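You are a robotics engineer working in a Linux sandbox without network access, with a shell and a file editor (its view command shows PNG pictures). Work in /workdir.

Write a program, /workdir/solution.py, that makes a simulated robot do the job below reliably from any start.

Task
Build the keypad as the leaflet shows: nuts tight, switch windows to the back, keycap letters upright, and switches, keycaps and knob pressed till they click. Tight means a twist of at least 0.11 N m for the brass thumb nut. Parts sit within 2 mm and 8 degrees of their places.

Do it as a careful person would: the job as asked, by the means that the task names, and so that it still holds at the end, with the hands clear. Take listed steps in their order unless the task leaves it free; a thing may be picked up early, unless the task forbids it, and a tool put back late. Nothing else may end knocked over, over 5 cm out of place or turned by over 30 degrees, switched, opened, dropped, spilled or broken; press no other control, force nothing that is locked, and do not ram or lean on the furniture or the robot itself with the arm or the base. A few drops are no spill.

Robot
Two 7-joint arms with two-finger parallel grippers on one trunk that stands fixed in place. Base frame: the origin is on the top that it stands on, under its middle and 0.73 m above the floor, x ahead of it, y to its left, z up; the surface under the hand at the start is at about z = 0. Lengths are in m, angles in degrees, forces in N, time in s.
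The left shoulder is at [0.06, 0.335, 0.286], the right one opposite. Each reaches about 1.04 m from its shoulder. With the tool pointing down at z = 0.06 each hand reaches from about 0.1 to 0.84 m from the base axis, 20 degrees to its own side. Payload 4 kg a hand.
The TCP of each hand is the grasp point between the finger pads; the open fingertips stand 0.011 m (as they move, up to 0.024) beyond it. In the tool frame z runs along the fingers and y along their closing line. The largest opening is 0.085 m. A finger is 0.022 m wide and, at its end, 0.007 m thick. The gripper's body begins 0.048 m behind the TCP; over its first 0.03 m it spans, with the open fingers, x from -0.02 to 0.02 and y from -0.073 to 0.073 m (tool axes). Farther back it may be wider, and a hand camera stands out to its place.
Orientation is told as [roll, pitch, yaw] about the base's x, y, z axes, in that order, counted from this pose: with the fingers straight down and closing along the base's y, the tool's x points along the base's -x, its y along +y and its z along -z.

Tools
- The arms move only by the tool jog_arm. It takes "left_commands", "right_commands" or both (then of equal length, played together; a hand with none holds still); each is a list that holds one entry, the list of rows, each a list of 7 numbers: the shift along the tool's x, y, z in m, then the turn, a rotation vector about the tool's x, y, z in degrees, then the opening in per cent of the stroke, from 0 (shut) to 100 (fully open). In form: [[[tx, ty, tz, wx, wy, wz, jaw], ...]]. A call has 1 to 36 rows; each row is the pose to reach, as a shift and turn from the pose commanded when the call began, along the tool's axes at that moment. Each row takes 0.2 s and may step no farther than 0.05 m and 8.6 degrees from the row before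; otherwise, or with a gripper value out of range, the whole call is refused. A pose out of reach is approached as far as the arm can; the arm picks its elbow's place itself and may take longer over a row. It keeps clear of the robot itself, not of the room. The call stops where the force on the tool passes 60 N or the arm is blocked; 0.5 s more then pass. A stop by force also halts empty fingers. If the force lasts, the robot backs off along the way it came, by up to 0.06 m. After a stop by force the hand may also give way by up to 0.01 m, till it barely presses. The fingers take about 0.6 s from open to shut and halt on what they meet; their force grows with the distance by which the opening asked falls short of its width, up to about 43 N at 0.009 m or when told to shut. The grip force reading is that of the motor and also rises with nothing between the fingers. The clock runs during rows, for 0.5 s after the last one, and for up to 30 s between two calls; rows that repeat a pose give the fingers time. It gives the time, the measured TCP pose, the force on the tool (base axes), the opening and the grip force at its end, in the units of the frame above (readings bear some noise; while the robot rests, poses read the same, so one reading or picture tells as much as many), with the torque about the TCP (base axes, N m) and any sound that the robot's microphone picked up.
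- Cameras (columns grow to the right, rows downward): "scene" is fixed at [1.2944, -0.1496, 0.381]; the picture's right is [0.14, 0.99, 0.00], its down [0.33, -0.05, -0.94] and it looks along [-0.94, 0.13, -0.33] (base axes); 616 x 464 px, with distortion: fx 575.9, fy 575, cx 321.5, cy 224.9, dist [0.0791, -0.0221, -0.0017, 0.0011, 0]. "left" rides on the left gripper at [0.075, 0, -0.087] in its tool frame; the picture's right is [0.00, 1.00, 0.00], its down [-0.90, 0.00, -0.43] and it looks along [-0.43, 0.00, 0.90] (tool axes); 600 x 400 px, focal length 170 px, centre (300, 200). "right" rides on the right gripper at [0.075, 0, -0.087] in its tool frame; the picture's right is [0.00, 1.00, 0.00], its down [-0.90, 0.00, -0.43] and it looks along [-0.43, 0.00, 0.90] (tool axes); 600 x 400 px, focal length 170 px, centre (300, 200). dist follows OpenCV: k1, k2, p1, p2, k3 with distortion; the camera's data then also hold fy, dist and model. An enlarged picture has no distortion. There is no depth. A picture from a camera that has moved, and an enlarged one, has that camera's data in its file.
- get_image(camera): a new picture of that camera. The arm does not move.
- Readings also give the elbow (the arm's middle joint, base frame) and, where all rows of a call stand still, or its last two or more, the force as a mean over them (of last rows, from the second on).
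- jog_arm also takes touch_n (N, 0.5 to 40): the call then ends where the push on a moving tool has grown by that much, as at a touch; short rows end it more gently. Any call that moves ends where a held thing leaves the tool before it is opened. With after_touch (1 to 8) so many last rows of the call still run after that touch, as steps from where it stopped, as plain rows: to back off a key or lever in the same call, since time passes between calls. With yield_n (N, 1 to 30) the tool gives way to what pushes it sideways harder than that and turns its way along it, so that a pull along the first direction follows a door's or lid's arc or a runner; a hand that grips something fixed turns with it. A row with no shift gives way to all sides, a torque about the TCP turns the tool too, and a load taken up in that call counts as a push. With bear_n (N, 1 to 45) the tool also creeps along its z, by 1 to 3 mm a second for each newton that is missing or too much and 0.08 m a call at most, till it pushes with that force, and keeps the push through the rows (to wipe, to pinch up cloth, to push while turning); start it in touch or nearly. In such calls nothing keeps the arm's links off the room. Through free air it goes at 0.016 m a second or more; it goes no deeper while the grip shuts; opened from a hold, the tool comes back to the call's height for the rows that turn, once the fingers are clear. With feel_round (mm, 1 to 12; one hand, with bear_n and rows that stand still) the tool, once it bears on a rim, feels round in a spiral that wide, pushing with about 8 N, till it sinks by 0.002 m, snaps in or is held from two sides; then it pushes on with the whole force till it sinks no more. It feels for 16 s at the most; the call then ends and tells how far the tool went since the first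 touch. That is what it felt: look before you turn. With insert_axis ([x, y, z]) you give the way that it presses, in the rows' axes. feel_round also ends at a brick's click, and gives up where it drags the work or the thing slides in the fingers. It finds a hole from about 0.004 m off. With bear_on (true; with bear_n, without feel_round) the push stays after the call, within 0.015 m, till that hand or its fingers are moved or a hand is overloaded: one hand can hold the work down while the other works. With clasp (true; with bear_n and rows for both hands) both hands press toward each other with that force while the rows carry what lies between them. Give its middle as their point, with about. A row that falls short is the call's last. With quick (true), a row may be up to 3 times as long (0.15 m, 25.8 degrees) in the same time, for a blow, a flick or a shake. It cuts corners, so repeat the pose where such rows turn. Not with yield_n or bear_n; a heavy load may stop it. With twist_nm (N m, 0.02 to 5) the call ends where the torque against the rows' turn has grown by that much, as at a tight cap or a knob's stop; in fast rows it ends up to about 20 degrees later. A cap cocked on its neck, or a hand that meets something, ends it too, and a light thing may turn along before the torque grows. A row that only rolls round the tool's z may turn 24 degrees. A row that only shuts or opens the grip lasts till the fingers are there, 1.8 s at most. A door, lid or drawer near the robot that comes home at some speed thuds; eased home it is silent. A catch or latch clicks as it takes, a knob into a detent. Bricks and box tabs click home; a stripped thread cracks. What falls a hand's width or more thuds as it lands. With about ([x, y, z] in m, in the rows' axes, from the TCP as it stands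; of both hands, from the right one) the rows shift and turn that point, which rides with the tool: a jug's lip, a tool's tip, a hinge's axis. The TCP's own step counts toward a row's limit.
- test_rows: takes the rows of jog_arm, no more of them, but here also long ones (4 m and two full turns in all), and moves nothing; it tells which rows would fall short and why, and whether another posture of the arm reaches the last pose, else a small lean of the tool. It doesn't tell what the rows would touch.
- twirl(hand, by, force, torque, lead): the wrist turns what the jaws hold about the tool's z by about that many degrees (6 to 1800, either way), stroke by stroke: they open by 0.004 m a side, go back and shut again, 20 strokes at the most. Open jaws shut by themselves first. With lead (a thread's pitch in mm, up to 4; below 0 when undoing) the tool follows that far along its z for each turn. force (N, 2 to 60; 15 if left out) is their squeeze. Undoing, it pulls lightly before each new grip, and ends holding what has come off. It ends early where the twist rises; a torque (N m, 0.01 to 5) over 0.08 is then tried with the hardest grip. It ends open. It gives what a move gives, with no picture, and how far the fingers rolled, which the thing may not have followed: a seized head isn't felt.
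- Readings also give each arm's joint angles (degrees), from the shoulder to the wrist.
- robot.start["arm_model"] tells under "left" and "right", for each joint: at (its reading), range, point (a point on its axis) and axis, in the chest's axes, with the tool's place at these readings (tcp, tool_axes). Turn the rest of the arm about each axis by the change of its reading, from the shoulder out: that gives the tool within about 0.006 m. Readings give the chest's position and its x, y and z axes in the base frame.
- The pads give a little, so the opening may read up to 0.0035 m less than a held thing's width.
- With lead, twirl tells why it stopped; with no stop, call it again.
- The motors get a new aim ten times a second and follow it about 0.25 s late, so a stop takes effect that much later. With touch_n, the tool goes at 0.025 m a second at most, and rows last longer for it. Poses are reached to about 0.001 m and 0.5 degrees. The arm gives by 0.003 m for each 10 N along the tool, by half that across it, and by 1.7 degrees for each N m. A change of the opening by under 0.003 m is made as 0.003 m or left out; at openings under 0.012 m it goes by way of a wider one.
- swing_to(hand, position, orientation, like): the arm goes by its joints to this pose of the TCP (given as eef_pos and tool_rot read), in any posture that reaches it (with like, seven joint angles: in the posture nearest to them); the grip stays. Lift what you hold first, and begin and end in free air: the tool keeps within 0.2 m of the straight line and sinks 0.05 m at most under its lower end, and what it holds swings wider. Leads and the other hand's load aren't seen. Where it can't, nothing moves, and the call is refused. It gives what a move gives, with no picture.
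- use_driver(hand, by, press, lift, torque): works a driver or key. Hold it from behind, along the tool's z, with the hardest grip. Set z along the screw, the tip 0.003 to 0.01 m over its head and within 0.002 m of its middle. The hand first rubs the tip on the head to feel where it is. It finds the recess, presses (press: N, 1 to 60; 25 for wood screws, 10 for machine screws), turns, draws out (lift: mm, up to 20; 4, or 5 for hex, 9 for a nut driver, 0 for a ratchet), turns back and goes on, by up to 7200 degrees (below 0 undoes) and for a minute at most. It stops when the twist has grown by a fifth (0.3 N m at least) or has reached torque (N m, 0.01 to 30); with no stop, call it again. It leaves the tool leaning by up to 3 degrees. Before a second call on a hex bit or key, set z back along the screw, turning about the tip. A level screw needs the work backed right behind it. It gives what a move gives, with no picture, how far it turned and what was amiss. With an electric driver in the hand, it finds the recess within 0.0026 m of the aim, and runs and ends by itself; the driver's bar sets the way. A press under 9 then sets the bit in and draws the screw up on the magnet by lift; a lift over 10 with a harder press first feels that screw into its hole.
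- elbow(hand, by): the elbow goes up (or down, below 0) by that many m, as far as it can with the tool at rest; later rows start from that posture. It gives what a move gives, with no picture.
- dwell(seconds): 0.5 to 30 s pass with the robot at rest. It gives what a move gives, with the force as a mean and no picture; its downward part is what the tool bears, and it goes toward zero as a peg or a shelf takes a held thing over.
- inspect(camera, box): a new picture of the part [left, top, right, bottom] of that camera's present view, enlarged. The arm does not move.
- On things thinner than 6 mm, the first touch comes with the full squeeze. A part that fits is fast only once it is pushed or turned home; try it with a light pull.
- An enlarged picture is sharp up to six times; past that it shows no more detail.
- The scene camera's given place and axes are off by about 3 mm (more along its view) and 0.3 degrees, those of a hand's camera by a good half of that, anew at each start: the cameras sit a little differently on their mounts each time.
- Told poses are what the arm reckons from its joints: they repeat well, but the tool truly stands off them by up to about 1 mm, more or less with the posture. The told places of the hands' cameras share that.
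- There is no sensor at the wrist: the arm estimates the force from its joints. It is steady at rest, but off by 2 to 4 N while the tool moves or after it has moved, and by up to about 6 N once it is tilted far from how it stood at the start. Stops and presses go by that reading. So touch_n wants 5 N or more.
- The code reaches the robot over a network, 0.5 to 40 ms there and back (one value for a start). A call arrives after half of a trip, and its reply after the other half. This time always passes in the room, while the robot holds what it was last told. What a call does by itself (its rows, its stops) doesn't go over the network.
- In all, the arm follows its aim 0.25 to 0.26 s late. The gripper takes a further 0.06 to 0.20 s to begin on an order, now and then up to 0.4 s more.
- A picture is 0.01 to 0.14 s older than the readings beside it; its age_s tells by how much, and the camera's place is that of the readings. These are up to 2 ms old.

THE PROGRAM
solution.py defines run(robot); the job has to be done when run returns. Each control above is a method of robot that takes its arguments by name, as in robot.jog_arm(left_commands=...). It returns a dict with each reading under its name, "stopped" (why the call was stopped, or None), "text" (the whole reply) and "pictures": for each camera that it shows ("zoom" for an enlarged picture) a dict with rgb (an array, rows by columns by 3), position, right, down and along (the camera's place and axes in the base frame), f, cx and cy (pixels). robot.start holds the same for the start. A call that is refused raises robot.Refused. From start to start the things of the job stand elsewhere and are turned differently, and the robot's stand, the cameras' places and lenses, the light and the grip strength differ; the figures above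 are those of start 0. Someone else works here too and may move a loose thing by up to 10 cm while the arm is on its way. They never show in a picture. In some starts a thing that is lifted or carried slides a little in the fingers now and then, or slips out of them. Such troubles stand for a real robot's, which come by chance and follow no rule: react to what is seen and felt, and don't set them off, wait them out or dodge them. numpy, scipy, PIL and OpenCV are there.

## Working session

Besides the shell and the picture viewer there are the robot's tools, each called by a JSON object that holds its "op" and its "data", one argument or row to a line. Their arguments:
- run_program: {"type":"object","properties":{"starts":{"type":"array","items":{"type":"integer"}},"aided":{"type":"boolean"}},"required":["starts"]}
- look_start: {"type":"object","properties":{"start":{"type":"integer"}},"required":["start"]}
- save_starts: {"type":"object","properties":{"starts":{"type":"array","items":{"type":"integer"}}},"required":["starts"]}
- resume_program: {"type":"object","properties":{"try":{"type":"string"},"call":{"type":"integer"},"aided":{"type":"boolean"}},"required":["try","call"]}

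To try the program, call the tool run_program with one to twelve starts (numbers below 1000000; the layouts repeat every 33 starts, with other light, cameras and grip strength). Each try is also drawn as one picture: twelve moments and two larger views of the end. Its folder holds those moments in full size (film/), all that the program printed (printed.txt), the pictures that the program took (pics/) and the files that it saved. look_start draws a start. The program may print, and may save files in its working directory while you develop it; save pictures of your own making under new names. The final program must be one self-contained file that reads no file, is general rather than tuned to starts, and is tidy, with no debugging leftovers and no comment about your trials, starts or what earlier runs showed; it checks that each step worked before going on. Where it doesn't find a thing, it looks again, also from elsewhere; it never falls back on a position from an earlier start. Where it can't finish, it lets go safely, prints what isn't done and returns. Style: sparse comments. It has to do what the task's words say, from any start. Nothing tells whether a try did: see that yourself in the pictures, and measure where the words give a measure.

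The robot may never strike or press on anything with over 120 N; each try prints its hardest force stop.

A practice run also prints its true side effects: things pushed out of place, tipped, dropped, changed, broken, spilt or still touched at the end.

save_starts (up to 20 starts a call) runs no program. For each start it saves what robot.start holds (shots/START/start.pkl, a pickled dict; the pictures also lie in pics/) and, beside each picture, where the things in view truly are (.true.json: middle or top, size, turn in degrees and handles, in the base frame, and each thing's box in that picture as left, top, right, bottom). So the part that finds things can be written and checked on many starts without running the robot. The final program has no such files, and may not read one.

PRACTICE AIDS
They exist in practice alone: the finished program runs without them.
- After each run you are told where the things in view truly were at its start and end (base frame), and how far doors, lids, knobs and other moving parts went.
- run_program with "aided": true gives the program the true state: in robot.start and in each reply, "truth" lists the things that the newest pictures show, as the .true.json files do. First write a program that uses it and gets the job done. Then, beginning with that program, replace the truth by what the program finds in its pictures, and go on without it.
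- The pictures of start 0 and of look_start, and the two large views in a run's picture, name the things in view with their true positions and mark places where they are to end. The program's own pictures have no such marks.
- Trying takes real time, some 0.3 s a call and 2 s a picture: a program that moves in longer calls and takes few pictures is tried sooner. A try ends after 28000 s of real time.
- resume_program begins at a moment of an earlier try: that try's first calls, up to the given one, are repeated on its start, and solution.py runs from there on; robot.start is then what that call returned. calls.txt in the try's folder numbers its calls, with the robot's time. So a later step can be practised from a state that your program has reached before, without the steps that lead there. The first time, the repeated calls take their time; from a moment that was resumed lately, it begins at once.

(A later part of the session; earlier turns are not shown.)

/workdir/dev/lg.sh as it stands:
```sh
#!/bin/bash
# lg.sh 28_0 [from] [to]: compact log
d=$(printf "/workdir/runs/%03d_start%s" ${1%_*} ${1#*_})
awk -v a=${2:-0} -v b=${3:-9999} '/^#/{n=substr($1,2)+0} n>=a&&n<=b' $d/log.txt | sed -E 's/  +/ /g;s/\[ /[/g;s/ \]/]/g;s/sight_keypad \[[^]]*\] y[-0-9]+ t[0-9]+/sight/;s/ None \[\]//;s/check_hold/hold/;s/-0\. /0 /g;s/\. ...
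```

{"op": "run_program", "data": {
  "starts": [31,30,12,0,1,28]
}}

```text
start 31: the program ran to its end; ended at 906 s after 593 calls; force stops 0; side effects: none; picture: runs/029_start31/film.png
truly, at the start (base frame, m): keypad base middle [0.357, -0.041, 0.016], turned -170.0 degrees; keypad circuit board middle [0.172, 0.272, 0.01], turned 72.0 degrees; switch plate middle [0.392, 0.159, 0.019], turned -94.0 degrees; brass thumb nut middle [0.487, 0.298, 0.006], turned -175.0 degrees; brass thumb nut middle [0.214, -0.048, 0.006], turned -96.0 degrees; yellow key switch middle [0.163, -0.217, 0.009], turned 161.0 degrees; red key switch middle [0.414, -0.422, 0.009], turned -49.0 degrees; green key switch middle [0.287, -0.477, 0.009], turned -108.0 degrees; blue key switch middle [0.145, -0.03, 0.009], turned 50.0 degrees; purple key switch middle [0.375, 0.029, 0.009], turned -77.0 degrees; yellow keycap middle [0.435, -0.178, 0.005], turned 103.0 degrees; red keycap middle [0.413, -0.302, 0.005], turned -47.0 degrees; green keycap middle [0.395, -0.121, 0.005], turned -89.0 degrees; blue keycap middle [0.215, -0.267, 0.005], turned -97.0 degrees; purple keycap middle [0.447, -0.113, 0.005], turned 168.0 degrees; volume knob middle [0.293, 0.315, 0.008], turned -105.0 degrees
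truly, at the end (base frame, m): keypad base middle [0.281, 0.033, 0.016], turned 131.0 degrees; keypad circuit board middle [0.281, 0.033, 0.024], turned 131.0 degrees; switch plate middle [0.281, 0.033, 0.018], turned 131.0 degrees; brass thumb nut middle [0.326, -0.031, 0.027], turned 115.0 degrees; brass thumb nut middle [0.224, 0.087, 0.027], turned -111.0 degrees; yellow key switch middle [0.287, 0.041, 0.022], turned 131.0 degrees; red key switch middle [0.273, 0.028, 0.022], turned 131.0 degrees; green key switch middle [0.3, 0.026, 0.022], turned 131.0 degrees; blue key switch middle [0.275, 0.055, 0.022], turned 131.0 degrees; purple key switch middle [0.254, 0.079, 0.022], turned 131.0 degrees; yellow keycap middle [0.287, 0.041, 0.033], turned 131.0 degrees; red keycap middle [0.273, 0.028, 0.033], turned 131.0 degrees; green keycap middle [0.3, 0.026, 0.033], turned 131.0 degrees; blue keycap middle [0.275, 0.055, 0.033], turned 131.0 degrees; purple keycap middle [0.254, 0.079, 0.033], turned 131.0 degrees; volume knob middle [0.312, -0.002, 0.031], turned -49.0 degrees

start 30: the program ran to its end; ended at 907 s after 600 calls; force stops 0; side effects: none; picture: runs/029_start30/film.png
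truly, at the start (base frame, m): keypad base middle [0.428, 0.152, 0.016], turned -8.0 degrees; keypad circuit board middle [0.714, 0.15, 0.01], turned 96.0 degrees; switch plate middle [0.788, -0.099, 0.019], turned -179.0 degrees; brass thumb nut middle [0.618, 0.148, 0.006], turned -142.0 degrees; brass thumb nut middle [0.544, -0.008, 0.006], turned -99.0 degrees; yellow key switch middle [0.571, -0.119, 0.009], turned -166.0 degrees; green key switch middle [0.363, -0.128, 0.009], turned 36.0 degrees; blue key switch middle [0.159, 0.112, 0.009], turned -25.0 degrees; purple key switch middle [0.604, 0.029, 0.009], turned 68.0 degrees; yellow keycap middle [0.218, -0.019, 0.019], turned -44.0 degrees; red keycap middle [0.239, -0.116, 0.005], turned -172.0 degrees; green keycap middle [0.196, 0.013, 0.019], turned -168.0 degrees; blue keycap middle [0.1, 0.067, 0.005], turned 44.0 degrees; purple keycap middle [0.416, -0.105, 0.005], turned 22.0 degrees; volume knob middle [0.621, -0.116, 0.008], turned -167.0 degrees; keypad leaflet middle [0.477, -0.299, 0.133], turned 180.0 degrees
truly, at the end (base frame, m): keypad base middle [0.443, 0.148, 0.016], turned -13.0 degrees; keypad circuit board middle [0.443, 0.148, 0.024], turned -13.0 degrees; switch plate middle [0.443, 0.148, 0.018], turned -13.0 degrees; brass thumb nut middle [0.369, 0.174, 0.027], turned 178.0 degrees; brass thumb nut middle [0.521, 0.139, 0.027], turned -89.0 degrees; yellow key switch middle [0.443, 0.139, 0.022], turned -13.0 degrees; green key switch middle [0.425, 0.143, 0.022], turned -13.0 degrees; purple key switch middle [0.493, 0.127, 0.022], turned -13.0 degrees; yellow keycap middle [0.443, 0.139, 0.033], turned -13.0 degrees; red keycap middle [0.448, 0.157, 0.033], turned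 -13.0 degrees; green keycap middle [0.425, 0.143, 0.033], turned -13.0 degrees; blue keycap middle [0.462, 0.134, 0.033], turned -13.0 degrees; purple keycap middle [0.493, 0.127, 0.033], turned -13.0 degrees; volume knob middle [0.399, 0.159, 0.031], turned -164.0 degrees; black parts block middle [0.255, -0.023, 0.007], turned -173.0 degrees

start 12: the program ran to its end; ended at 702 s after 394 calls; force stops 0; side effects: kp switch s is still touched; picture: runs/029_start12/film.png
truly, at the start (base frame, m): keypad base middle [0.343, 0.079, 0.016], turned 9.0 degrees; keypad circuit board middle [0.244, 0.35, 0.019], turned 59.0 degrees; switch plate middle [0.379, 0.296, 0.019], turned -113.0 degrees; brass thumb nut middle [0.204, 0.22, 0.006], turned -114.0 degrees; brass thumb nut middle [0.241, 0.173, 0.006], turned -18.0 degrees; yellow key switch middle [0.455, -0.026, 0.009], turned 85.0 degrees; red key switch middle [0.37, -0.052, 0.009], turned -145.0 degrees; green key switch middle [0.174, -0.224, 0.009], turned 159.0 degrees; blue key switch middle [0.428, -0.255, 0.009], turned -59.0 degrees; purple key switch middle [0.363, 0.163, 0.009], turned 103.0 degrees; yellow keycap middle [0.322, -0.271, 0.019], turned -110.0 degrees; red keycap middle [0.425, -0.207, 0.005], turned -24.0 degrees; green keycap middle [0.128, 0.193, 0.005], turned 165.0 degrees; blue keycap middle [0.221, -0.069, 0.005], turned -111.0 degrees; purple keycap middle [0.404, -0.099, 0.005], turned -117.0 degrees; volume knob middle [0.142, -0.029, 0.008], turned 7.0 degrees
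truly, at the end (base frame, m): keypad base middle [0.342, 0.073, 0.016], turned -6.0 degrees; keypad circuit board middle [0.342, 0.073, 0.024], turned -6.0 degrees; switch plate middle [0.342, 0.073, 0.018], turned -6.0 degrees; brass thumb nut middle [0.265, 0.089, 0.027], turned -173.0 degrees; brass thumb nut middle [0.42, 0.072, 0.027], turned -43.0 degrees; yellow key switch middle [0.343, 0.062, 0.067], turned -6.0 degrees; red key switch middle [0.37, -0.052, 0.009], turned -145.0 degrees; green key switch middle [0.324, 0.065, 0.022], turned -6.0 degrees; blue key switch middle [0.428, -0.255, 0.009], turned -59.0 degrees; purple key switch middle [0.363, 0.163, 0.009], turned 103.0 degrees; yellow keycap middle [0.322, -0.271, 0.019], turned -110.0 degrees; red keycap middle [0.425, -0.207, 0.005], turned -24.0 degrees; green keycap middle [0.128, 0.193, 0.005], turned 165.0 degrees; blue keycap middle [0.221, -0.069, 0.005], turned -111.0 degrees; purple keycap middle [0.404, -0.099, 0.005], turned -117.0 degrees; volume knob middle [0.142, -0.029, 0.008], turned 7.0 degrees

start 0: the program ran to its end; ended at 732 s after 533 calls; force stops 0; side effects: none; picture: runs/029_start0/film.png
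truly, at the start (base frame, m): keypad base middle [0.442, -0.014, 0.016], turned -15.0 degrees; keypad circuit board middle [0.089, -0.128, 0.018], turned 26.0 degrees; switch plate middle [0.204, 0.035, 0.019], turned 11.0 degrees; brass thumb nut middle [0.184, -0.185, 0.006], turned -55.0 degrees; brass thumb nut middle [0.353, -0.112, 0.006], turned -85.0 degrees; yellow key switch middle [0.489, 0.158, 0.009], turned 149.0 degrees; red key switch middle [0.661, -0.059, 0.009], turned 17.0 degrees; green key switch middle [0.541, 0.06, 0.009], turned -88.0 degrees; blue key switch middle [0.801, -0.065, 0.008], turned -170.0 degrees; purple key switch middle [0.403, 0.07, 0.009], turned 30.0 degrees; yellow keycap middle [0.69, 0.19, 0.005], turned -149.0 degrees; red keycap middle [0.78, -0.132, 0.005], turned -103.0 degrees; green keycap middle [0.605, 0.105, 0.005], turned 150.0 degrees; blue keycap middle [0.595, -0.187, 0.005], turned -89.0 degrees; purple keycap middle [0.513, -0.174, 0.005], turned -171.0 degrees; volume knob middle [0.414, -0.116, 0.008], turned -126.0 degrees
truly, at the end (base frame, m): keypad base middle [0.444, -0.014, 0.016], turned -15.0 degrees; keypad circuit board middle [0.444, -0.013, 0.024], turned -15.0 degrees; switch plate middle [0.443, -0.014, 0.018], turned -15.0 degrees; brass thumb nut middle [0.184, -0.185, 0.006], turned -55.0 degrees; brass thumb nut middle [0.353, -0.112, 0.006], turned -85.0 degrees; yellow key switch middle [0.443, -0.023, 0.023], turned -15.0 degrees; red key switch middle [0.448, -0.005, 0.022], turned -15.0 degrees; green key switch middle [0.425, -0.019, 0.022], turned -15.0 degrees; blue key switch middle [0.461, -0.028, 0.022], turned -15.0 degrees; purple key switch middle [0.492,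 -0.037, 0.022], turned -15.0 degrees; yellow keycap middle [0.443, -0.023, 0.034], turned -15.0 degrees; red keycap middle [0.448, -0.005, 0.033], turned -15.0 degrees; green keycap middle [0.425, -0.019, 0.033], turned -15.0 degrees; blue keycap middle [0.461, -0.028, 0.033], turned -15.0 degrees; purple keycap middle [0.492, -0.037, 0.033], turned -15.0 degrees; volume knob middle [0.399, -0.002, 0.031], turned -116.0 degrees

start 1: the program ran to its end; ended at 665 s after 514 calls; force stops 0; side effects: none; picture: runs/029_start1/film.png
truly, at the start (base frame, m): keypad base middle [0.563, 0.108, 0.016], turned -167.0 degrees; keypad circuit board middle [0.697, 0.148, 0.01], turned 91.0 degrees; switch plate middle [0.785, -0.068, 0.019], turned 177.0 degrees; brass thumb nut middle [0.467, -0.006, 0.006], turned 124.0 degrees; brass thumb nut middle [0.523, 0.011, 0.006], turned -163.0 degrees; yellow key switch middle [0.428, -0.13, 0.009], turned -167.0 degrees; red key switch middle [0.441, 0.14, 0.009], turned 131.0 degrees; green key switch middle [0.543, -0.035, 0.009], turned 38.0 degrees; blue key switch middle [0.211, 0.082, 0.009], turned 108.0 degrees; purple key switch middle [0.613, 0.03, 0.009], turned -116.0 degrees; yellow keycap middle [0.497, -0.09, 0.005], turned -25.0 degrees; red keycap middle [0.285, -0.243, 0.005], turned -61.0 degrees; green keycap middle [0.556, -0.073, 0.005], turned 115.0 degrees; blue keycap middle [0.445, -0.027, 0.005], turned 114.0 degrees; purple keycap middle [0.389, 0.155, 0.005], turned -94.0 degrees; volume knob middle [0.589, -0.013, 0.008], turned 20.0 degrees
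truly, at the end (base frame, m): keypad base middle [0.562, 0.107, 0.016], turned -166.0 degrees; keypad circuit board middle [0.562, 0.106, 0.024], turned -166.0 degrees; switch plate middle [0.562, 0.106, 0.018], turned -166.0 degrees; brass thumb nut middle [0.467, -0.006, 0.006], turned 124.0 degrees; brass thumb nut middle [0.523, 0.011, 0.006], turned -163.0 degrees; yellow key switch middle [0.558, 0.115, 0.022], turned -166.0 degrees; red key switch middle [0.562, 0.097, 0.022], turned -166.0 degrees; green key switch middle [0.576, 0.12, 0.022], turned -166.0 degrees; purple key switch middle [0.508, 0.103, 0.022], turned -166.0 degrees; yellow keycap middle [0.558, 0.115, 0.033], turned -166.0 degrees; red keycap middle [0.562, 0.097, 0.033], turned -167.0 degrees; green keycap middle [0.576, 0.12, 0.033], turned -166.0 degrees; blue keycap middle [0.539, 0.111, 0.033], turned -166.0 degrees; purple keycap middle [0.508, 0.103, 0.033], turned -166.0 degrees; volume knob middle [0.607, 0.117, 0.031], turned -1.0 degrees; board rest middle [0.801, -0.027, 0.008], turned 177.0 degrees

start 28: the program ran to its end; ended at 635 s after 422 calls; force stops 0; side effects: none; picture: runs/029_start28/film.png
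truly, at the start (base frame, m): keypad base middle [0.375, 0.135, 0.016], turned -108.0 degrees; keypad circuit board middle [0.276, 0.345, 0.019], turned 10.0 degrees; switch plate middle [0.472, 0.338, 0.019], turned -63.0 degrees; brass thumb nut middle [0.243, 0.156, 0.006], turned -92.0 degrees; brass thumb nut middle [0.242, 0.026, 0.006], turned -149.0 degrees; yellow key switch middle [0.47, 0.016, 0.009], turned -178.0 degrees; red key switch middle [0.202, -0.05, 0.008], turned 2.0 degrees; green key switch middle [0.386, -0.199, 0.009], turned 130.0 degrees; blue key switch middle [0.384, -0.098, 0.009], turned 70.0 degrees; purple key switch middle [0.206, -0.126, 0.009], turned 171.0 degrees; yellow keycap middle [0.1, 0.075, 0.005], turned -120.0 degrees; red keycap middle [0.192, -0.015, 0.005], turned -136.0 degrees; green keycap middle [0.112, -0.048, 0.005], turned 40.0 degrees; blue keycap middle [0.295, -0.248, 0.019], turned -93.0 degrees; purple keycap middle [0.241, -0.187, 0.011], turned 143.0 degrees; volume knob middle [0.195, 0.111, 0.008], turned -74.0 degrees
truly, at the end (base frame, m): keypad base middle [0.375, 0.135, 0.016], turned -108.0 degrees; keypad circuit board middle [0.375, 0.135, 0.024], turned -108.0 degrees; switch plate middle [0.434, -0.003, 0.005], turned -116.0 degrees; brass thumb nut middle [0.243, 0.156, 0.006], turned -92.0 degrees; brass thumb nut middle [0.242, 0.026, 0.006], turned -149.0 degrees; yellow key switch middle [0.424, 0.0, 0.009], turned -116.0 degrees; red key switch middle [0.442, -0.009, 0.009], turned -116.0 degrees; blue key switch middle [0.416, -0.017, 0.009], turned -116.0 degrees; purple key switch middle [0.402, -0.046, 0.009], turned -116.0 degrees; yellow keycap middle [0.425, 0.0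, 0.021], turned -117.0 degrees; red keycap middle [0.192, -0.015, 0.005], turned -136.0 degrees; green keycap middle [0.433, 0.017, 0.02], turned -116.0 degrees; blue keycap middle [0.295, -0.248, 0.019], turned -93.0 degrees; purple keycap middle [0.241, -0.187, 0.011], turned 143.0 degrees; volume knob middle [0.195, 0.111, 0.008], turned -74.0 degrees; keypad leaflet middle [0.592, 0.006, 0.133], turned -90.0 degrees
```

```bash
cd /workdir/dev; tail -1 /tmp/fake.txt; for s in 31 30 12 0 1 28; do echo "== $s"; bash lg.sh 29_$s | grep -E "^[a-zA-Z]|LOST|twirl|turning|heard" | cut -c1-150; bash lg.sh 29_$s | grep -E "^#.* t[0-9]" | tail -1 | cut -c1-60; done
```

```text
32 cpu29 sw77 ['left nut'] ['base p0>t0', 'board p40>t0', 'left nut: the right arm has no free way']
== 31
#162 t158/305 turning r c-9.4 lean0 pitch0 tip[0 0 6] half75 / l c3.0 lean15 pitch15 tip[72 -47 6.8] 
#205 twirl ['fingers rolled: 42.0', 'strokes: 2', 'stopped: the twist at the wrist rose to the torque asked for']
left nut: the keypad is not where it was
#214 t296/942 turning r c-6.5 lean0 pitch0 tip[0 0 6] half45 / l c1.8 lean15 pitch15 tip[72 -41 6.8] 
#233 twirl ['fingers rolled: 2.0', 'strokes: 2', 'stopped: the twist at the wrist rose to the torque asked for']
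#272 t388/1135 turning l c-6.2 lean0 pitch0 tip[0 0 6] half71 / r c1.8 lean30 pitch30 tip[-72 47 8.9] 
#311 twirl ['fingers rolled: 142.0', 'strokes: 2']
#316 twirl ['fingers rolled: 129.0', 'strokes: 3', 'stopped: the twist at the wrist rose to the torque asked for']
knob: no hand can take the knob
NOT DONE []
#593 t906/2566 height knob 0.15 ag0.93 d[0.2 0 -1.5] r[0.1 0
== 30
#96 LOST in jog_arm w0.0 z84 False
plate: the plate is not where it should be
#155 t156/284 turning l c-7.4 lean0 pitch0 tip[0 0 6] half75 / r c2.2 lean30 pitch30 tip[72 -47 8.9] 
#198 twirl ['fingers rolled: 2.0', 'strokes: 2', 'stopped: the twist at the wrist rose to the torque asked for']
#227 t306/854 turning l c-9.5 lean0 pitch0 tip[0 0 6] half75 / r c1.0 lean15 pitch15 tip[-72 47 6.8] 
#270 twirl ['fingers rolled: 1.0', 'strokes: 2', 'stopped: the twist at the wrist rose to the torque asked for']
red switch: the right arm can't make way
NOT DONE []
#600 t907/2268 height knob -0.67 ag0.87 d[0.1 0.3 -1.5] r[-0
== 12
#145 t165/286 turning l c-8.7 lean0 pitch0 tip[0 0 6] half75 / r c0.6 lean15 pitch15 tip[72 -47 6.9] 
left nut: the keypad is not where it was
#194 t281/861 turning r c-8.6 lean0 pitch0 tip[0 0 6] half72 / l c0.7 lean15 pitch15 tip[72 -47 6.8] 
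#211 twirl ['fingers rolled: 2.0', 'strokes: 2', 'stopped: the twist at the wrist rose to the torque asked for']
#220 t335/1069 turning r c-8.8 lean0 pitch0 tip[0 0 6] half74 / l c0.5 lean15 pitch15 tip[72 -47 6.8] 
#244 twirl ['fingers rolled: 2.0', 'strokes: 2', 'stopped: the twist at the wrist rose to the torque asked for']
#253 t404/1610 turning r c-8.9 lean0 pitch0 tip[0 0 6] half75 / l c0.5 lean15 pitch15 tip[72 -47 6.8] 
#277 twirl ['fingers rolled: 8.0', 'strokes: 2', 'stopped: the twist at the wrist rose to the torque asked for']
#308 t502/2192 turning r c-9.5 lean0 pitch0 tip[0 0 6] half75 / l c2.2 lean15 pitch15 tip[-72 47 6.8] 
#352 twirl ['fingers rolled: 2.0', 'strokes: 2', 'stopped: the twist at the wrist rose to the torque asked for']
Traceback (most recent call last):
NOT DONE ['yellow switch', 'blue switch']
#393 t697/2694 hold w13.3 ag0.91 d[0 0 0.4] r[0 -0.9 0] 
== 0
#398 LOST in swing_to w0.0 z93 True
yellow keycap: the yellow keycap is not where it should be
#422 jog err [-0.5 -0.2 -0.5] F [-2.98 -0.37 -1.08] None ['heard: pop']
NOT DONE []
#533 t732/1755 height knob -1.41 ag0.90 d[0 0.2 -1.4] r[0.2 
== 1
board: the board does not go in
NOT DONE []
#514 t665/1744 height knob -0.65 ag0.86 d[-0.1 0 -1.5] r[0.3
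== 28
green keycap: row 1 steps farther than a row can; nothing moved
yellow keycap: the keypad is not where it was
yellow keycap: no hand can take the yellow keycap
yellow keycap: no hand can take the yellow keycap
yellow keycap: no hand can take the yellow keycap
yellow keycap: no hand can take the yellow keycap
yellow keycap: no hand can take the yellow keycap
yellow keycap: no hand can take the yellow keycap
yellow keycap: no hand can take the yellow keycap
yellow keycap: no hand can take the yellow keycap
yellow keycap: no hand can take the yellow keycap
yellow keycap: no hand can take the yellow keycap
yellow keycap: no hand can take the yellow keycap
NOT DONE ['yellow keycap', 'blue keycap']
#422 t635/1542 plan yellow keycap 
```

```bash
cd /workdir/dev; sed -i 's/s\/sight_keypad \\\[\[^\]\]\*\\\] y\[-0-9\]+ t\[0-9\]+\/sight\/;/s\/sight_keypad\/sight\/;/' lg.sh; bash lg.sh 29_31 160 325 | grep -E "sight|height|twirl|locate|keypad" | cut -c1-110; echo; bash lg.sh 29_12 145 260 | grep -E "sight|height|twirl|locate|keypad" | cut -c1-110
```

```text
#162 t158/304 sight [275.3 30 0.2] y140 t0 ag0.99 d[0 -0.3 0.1] r[0 0 -0.4] 
#162 t158/304 height left nut 4.64 ag0.88 d[-0.2 0.2 0.2] r[0 -0.1 0.1] 
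#169 t178/331 sight [275.4 30.1 0.4] y140 t0 ag0.93 d[0.1 0 0.3] r[0 0 0.1] 
#169 t178/331 height left nut 5.27 ag0.93 d[0 0.1 0.9] r[0.1 0.1 0.1] 
#174 t192/398 sight [275.2 31.1 0.6] y140 t0 ag0.97 d[-0.2 1 0.2] r[0 0 0.1] 
#178 t204/456 sight [275.5 30.8 0.4] y140 t0 ag0.98 d[0.4 -0.3 -0.2] r[0 0 -0.1] 
#182 t215/516 sight [275.4 30.9 0.1] y140 t0 ag0.98 d[-0.1 0.1 -0.3] r[0 0 0.1] 
#186 t227/572 sight [275.4 30.9 0.5] y140 t0 ag0.97 d[0 0 0.4] r[0 0 -0.1] 
#190 t238/632 sight [276 31 0.4] y140 t0 ag0.97 d[0.6 0.1 -0.1] r[0 0 0.1] 
#194 t249/689 sight [276.2 30.7 0.6] y140 t0 ag0.97 d[0.2 -0.3 0.2] r[0 0 0.1] 
#198 t261/750 sight [276.8 30.5 0.4] y140 t0 ag0.98 d[0.6 -0.2 -0.3] r[0 0 0.1] 
#202 t272/791 sight [277 30.4 0.6] y140 t0 ag0.98 d[0.2 -0.1 0.2] r[0 0 -0.1] 
#205 twirl ['fingers rolled: 42.0', 'strokes: 2', 'stopped: the twist at the wrist rose to the torque asked fo
#207 t287/882 sight [277 30.4 0.6] y140 t0 ag0.29 d[2.1 1.8 -0.4] r[0 0 -1] !! the keypad is not where it was 
left nut: the keypad is not where it was
#214 t296/941 locate plate [280.6 34.8 15.6] y135 t1 
#221 t310/959 sight [280.6 34.2 0.5] y135 t0 ag0.95 d[-0.1 -0.6 0.5] r[0 0 -0] 
#221 t310/959 height left nut 0.23 ag0.89 d[0.1 -0.1 -2] r[0.1 0.1 -0.2] 
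#226 t321/983 sight [282.2 32.8 0.3] y135 t0 ag0.92 d[1.6 -1.4 -0.1] r[0 0 -0.3] 
#230 t329/1003 sight [283.2 32.3 0.5] y135 t0 ag0.86 d[1 -0.5 0.1] r[0 0 0.3] 
#233 twirl ['fingers rolled: 2.0', 'strokes: 2', 'stopped: the twist at the wrist rose to the torque asked for
#235 t341/1035 sight [283.4 31.9 0.4] y135 t0 ag0.96 d[0.2 -0.4 -0.1] r[0 0 -0.3] 
#239 t343/1038 sight [282.2 33 0.5] y135 t0 ag0.88 d[-1.2 1.1 0.1] r[0 0 0] 
#239 t343/1039 height left nut 0.18 ag0.89 d[0 0 0.2] r[0 0.1 0.2] 
#262 t372/1084 sight [282.2 33.2 0.5] y135 t0 ag0.96 d[0 0.2 -0.1] r[0 0 -0] 
#272 t388/1134 sight [282.7 33.6 0.3] y135 t0 ag0.91 d[0.6 0.5 -0.1] r[0 0 -0.5] 
#272 t388/1134 height right nut 5.50 ag0.86 d[0.1 -0.4 1.1] r[0 0 0.1] 
#279 t406/1157 sight [282.3 33 0.2] y135 t0 ag0.97 d[-0.4 -0.6 -0.1] r[0.1 0 -0] 
#279 t406/1157 height right nut 3.83 ag0.90 d[0.2 -0.2 1.6] r[0.1 0 -0] 
#284 t420/1187 sight [282.4 33.4 0.5] y135 t0 ag0.99 d[0 0.3 0.3] r[0 0 -0] 
#288 t430/1214 sight [282.3 33.1 0.6] y134 t0 ag0.97 d[0 -0.3 0.1] r[0 0 -0.1] 
#292 t440/1240 sight [282.3 33.3 0.7] y134 t0 ag0.94 d[0 0.2 0.1] r[0 0 -0.2] 
#296 t450/1267 sight [282.6 33.6 0.6] y134 t0 ag0.94 d[0.2 0.3 -0.1] r[0 0 0.1] 
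#300 t460/1296 sight [282.6 33.2 0.8] y134 t0 ag0.97 d[0 -0.3 0.2] r[0 0 -0.1] 
#304 t470/1327 sight [282.9 33.3 0.6] y135 t0 ag0.94 d[0.3 0.1 -0.2] r[0 0 0.4] 
#308 t481/1357 sight [283.1 32.8 0.6] y134 t0 ag0.95 d[0.1 -0.5 -0] r[0 0 -0.2] 
#311 twirl ['fingers rolled: 142.0', 'strokes: 2']
#313 t492/1400 sight [282.8 32.8 0.7] y134 t0 ag0.94 d[-0.2 0 0.1] r[0 0 -0.2] 
#316 twirl ['fingers rolled: 129.0', 'strokes: 3', 'stopped: the twist at the wrist rose to the torque asked f
#318 t512/1667 sight [280.3 30.6 0.6] y131 t0 ag0.94 d[-2.5 -2.2 -0.1] r[0 0 -3.5] 
#322 t514/1703 sight [280.7 31 0.7] y131 t0 ag1.00 d[0.4 0.4 0] r[0 0 0] 
#322 t514/1703 height right nut -0.61 ag0.89 d[-0.1 -0.2 -2.7] r[0.1 0 0.1] 

#145 t165/286 sight [343.4 78.8 0.1] y9 t0 ag0.84 d[0.2 -0.2 0] r[0 0 0] 
#145 t165/286 height left nut 5.21 ag0.96 d[-0.1 -0.1 0.8] r[0.1 0.1 -0.2] 
#152 t179/306 sight [343 77.9 -0.3] y9 t0 ag0.96 d[-0.4 -0.9 -0.3] r[0 0 -0.1] 
#152 t179/306 height left nut 4.69 ag0.90 d[-0.2 0.1 0.4] r[0.1 -0.1 0.2] 
#157 t193/369 sight [343 78.4 -0.4] y9 t0 ag0.99 d[0 0.5 -0.1] r[0 0 0.2] 
#161 t204/427 sight [343.3 78.4 -0.4] y9 t0 ag0.97 d[0.2 0 -0] r[0 0 0.1] 
#165 t214/482 sight [343 78.8 -0.4] y9 t0 ag0.99 d[-0.2 0.4 -0] r[0 0 -0.1] 
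#169 t225/537 sight [343.6 78.7 -0.5] y9 t0 ag0.98 d[0.6 -0.2 -0.1] r[0 0 -0.2] 
#173 t236/593 sight [343.8 78.7 -0.3] y9 t0 ag0.96 d[0.2 0 0.2] r[0 0 0.1] 
#177 t247/651 sight [344 78.5 -0.4] y9 t0 ag0.98 d[0.2 -0.3 -0.1] r[0 0 0.2] 
#181 t258/709 sight [344.2 78.5 -0.4] y9 t0 ag0.99 d[0.2 0 -0] r[0 0 0.2] 
#185 t269/775 sight [344.2 78.5 -0.4] y9 t0 ag0.45 d[1.7 -4 -0.1] r[0 0 -2] !! the keypad is not where it was 
left nut: the keypad is not where it was
#194 t281/861 locate plate [345.9 73.3 15.7] y5 t0 
#203 t299/887 sight [345.5 73 -0] y6 t0 ag0.96 d[-0.4 -0.3 -0] r[0 0 0.1] 
#203 t299/887 height left nut -0.35 ag0.90 d[-0.1 0.1 -2.4] r[-0.1 -0.1 0] 
#208 t314/993 sight [343.4 69.6 0.1] y3 t0 ag1.00 d[-2.1 -3.3 0.1] r[0 0 -2.1] 
#211 twirl ['fingers rolled: 2.0', 'strokes: 2', 'stopped: the twist at the wrist rose to the torque asked for
#213 t327/1058 sight [343.4 70.4 0] y4 t0 ag0.99 d[0 0.7 -0] r[0 0 0.3] 
#217 t329/1061 sight [344.2 70.3 0] y4 t0 ag0.96 d[0.9 0 -0] r[0 0 -0] 
#217 t329/1061 height left nut 2.69 ag0.91 d[0.3 -0.5 0.5] r[0 0 0.3] 
#228 t344/1082 sight [344.2 70.9 0.1] y4 t0 ag0.94 d[-0.1 0.6 0.1] r[0 0 -0] 
#228 t344/1082 height left nut 1.47 ag0.89 d[0.6 0.7 1.5] r[0 0 0.3] 
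#233 t359/1189 sight [341.4 69 0.5] y1 t0 ag0.93 d[-2.8 -1.9 0.4] r[0 0 -3] 
#237 t370/1307 sight [342.2 70.4 0.7] y-0 t0 ag0.80 d[0.7 1.4 0.2] r[0 0 -1.1] 
#241 t382/1437 sight [339.6 71.7 0.5] y-1 t0 ag0.97 d[-2.6 1.3 -0.1] r[0 0 -0.9] 
#244 twirl ['fingers rolled: 2.0', 'strokes: 2', 'stopped: the twist at the wrist rose to the torque asked for
#246 t396/1534 sight [339.8 71.8 0.4] y-1 t0 ag1.00 d[0.2 0.1 -0.1] r[0 0 -0.1] 
#250 t398/1557 sight [340.8 72 0.5] y-1 t0 ag0.96 d[0.9 0.1 0.1] r[0 0 -0] 
#250 t398/1557 height left nut 2.48 ag0.91 d[0.4 -0.5 0.3] r[0 0.2 -0.1] 
```

View /workdir/runs/029_start31/film.png

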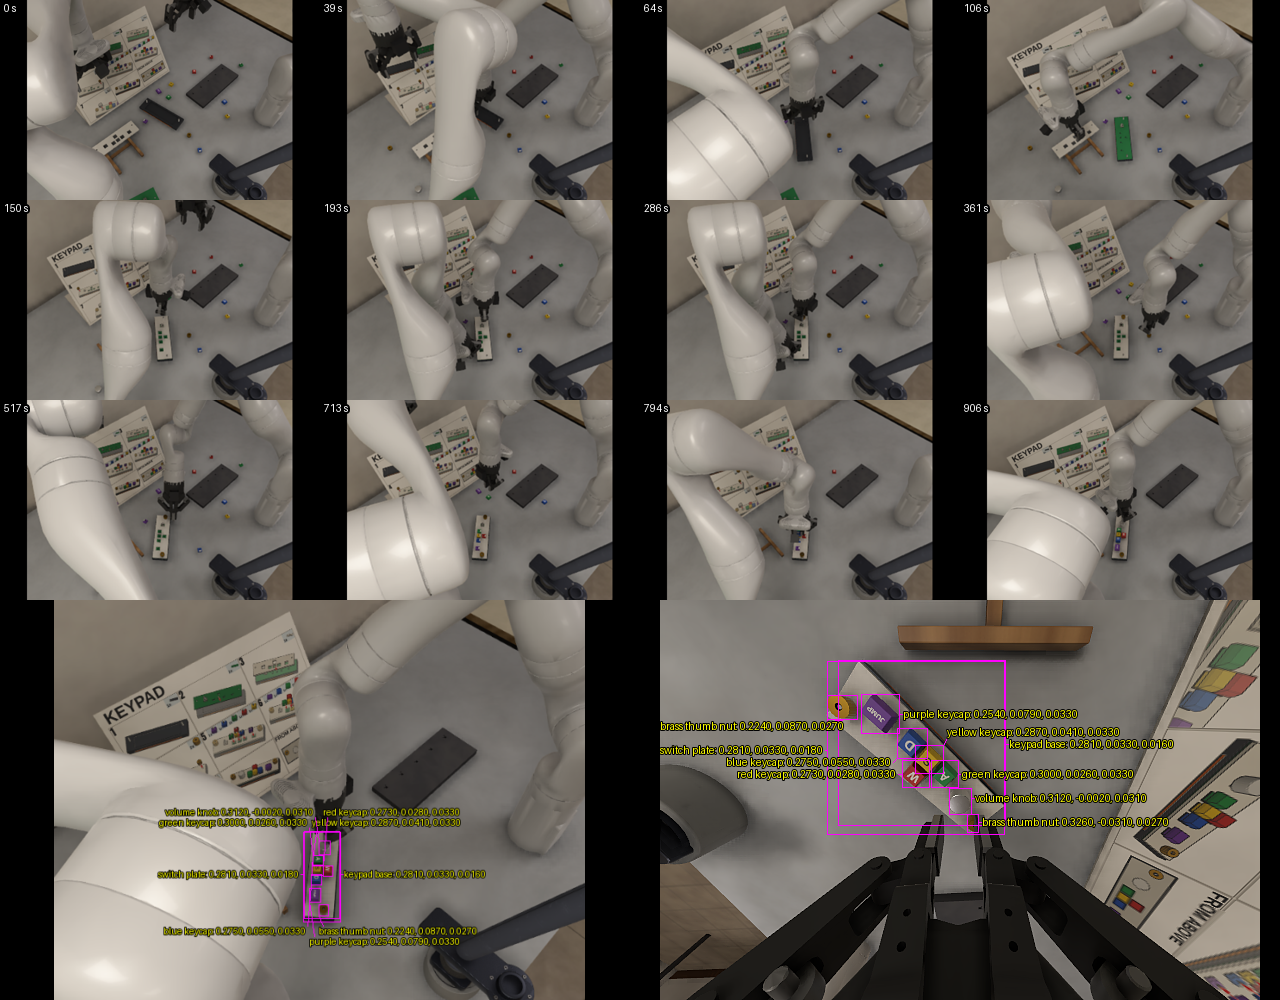

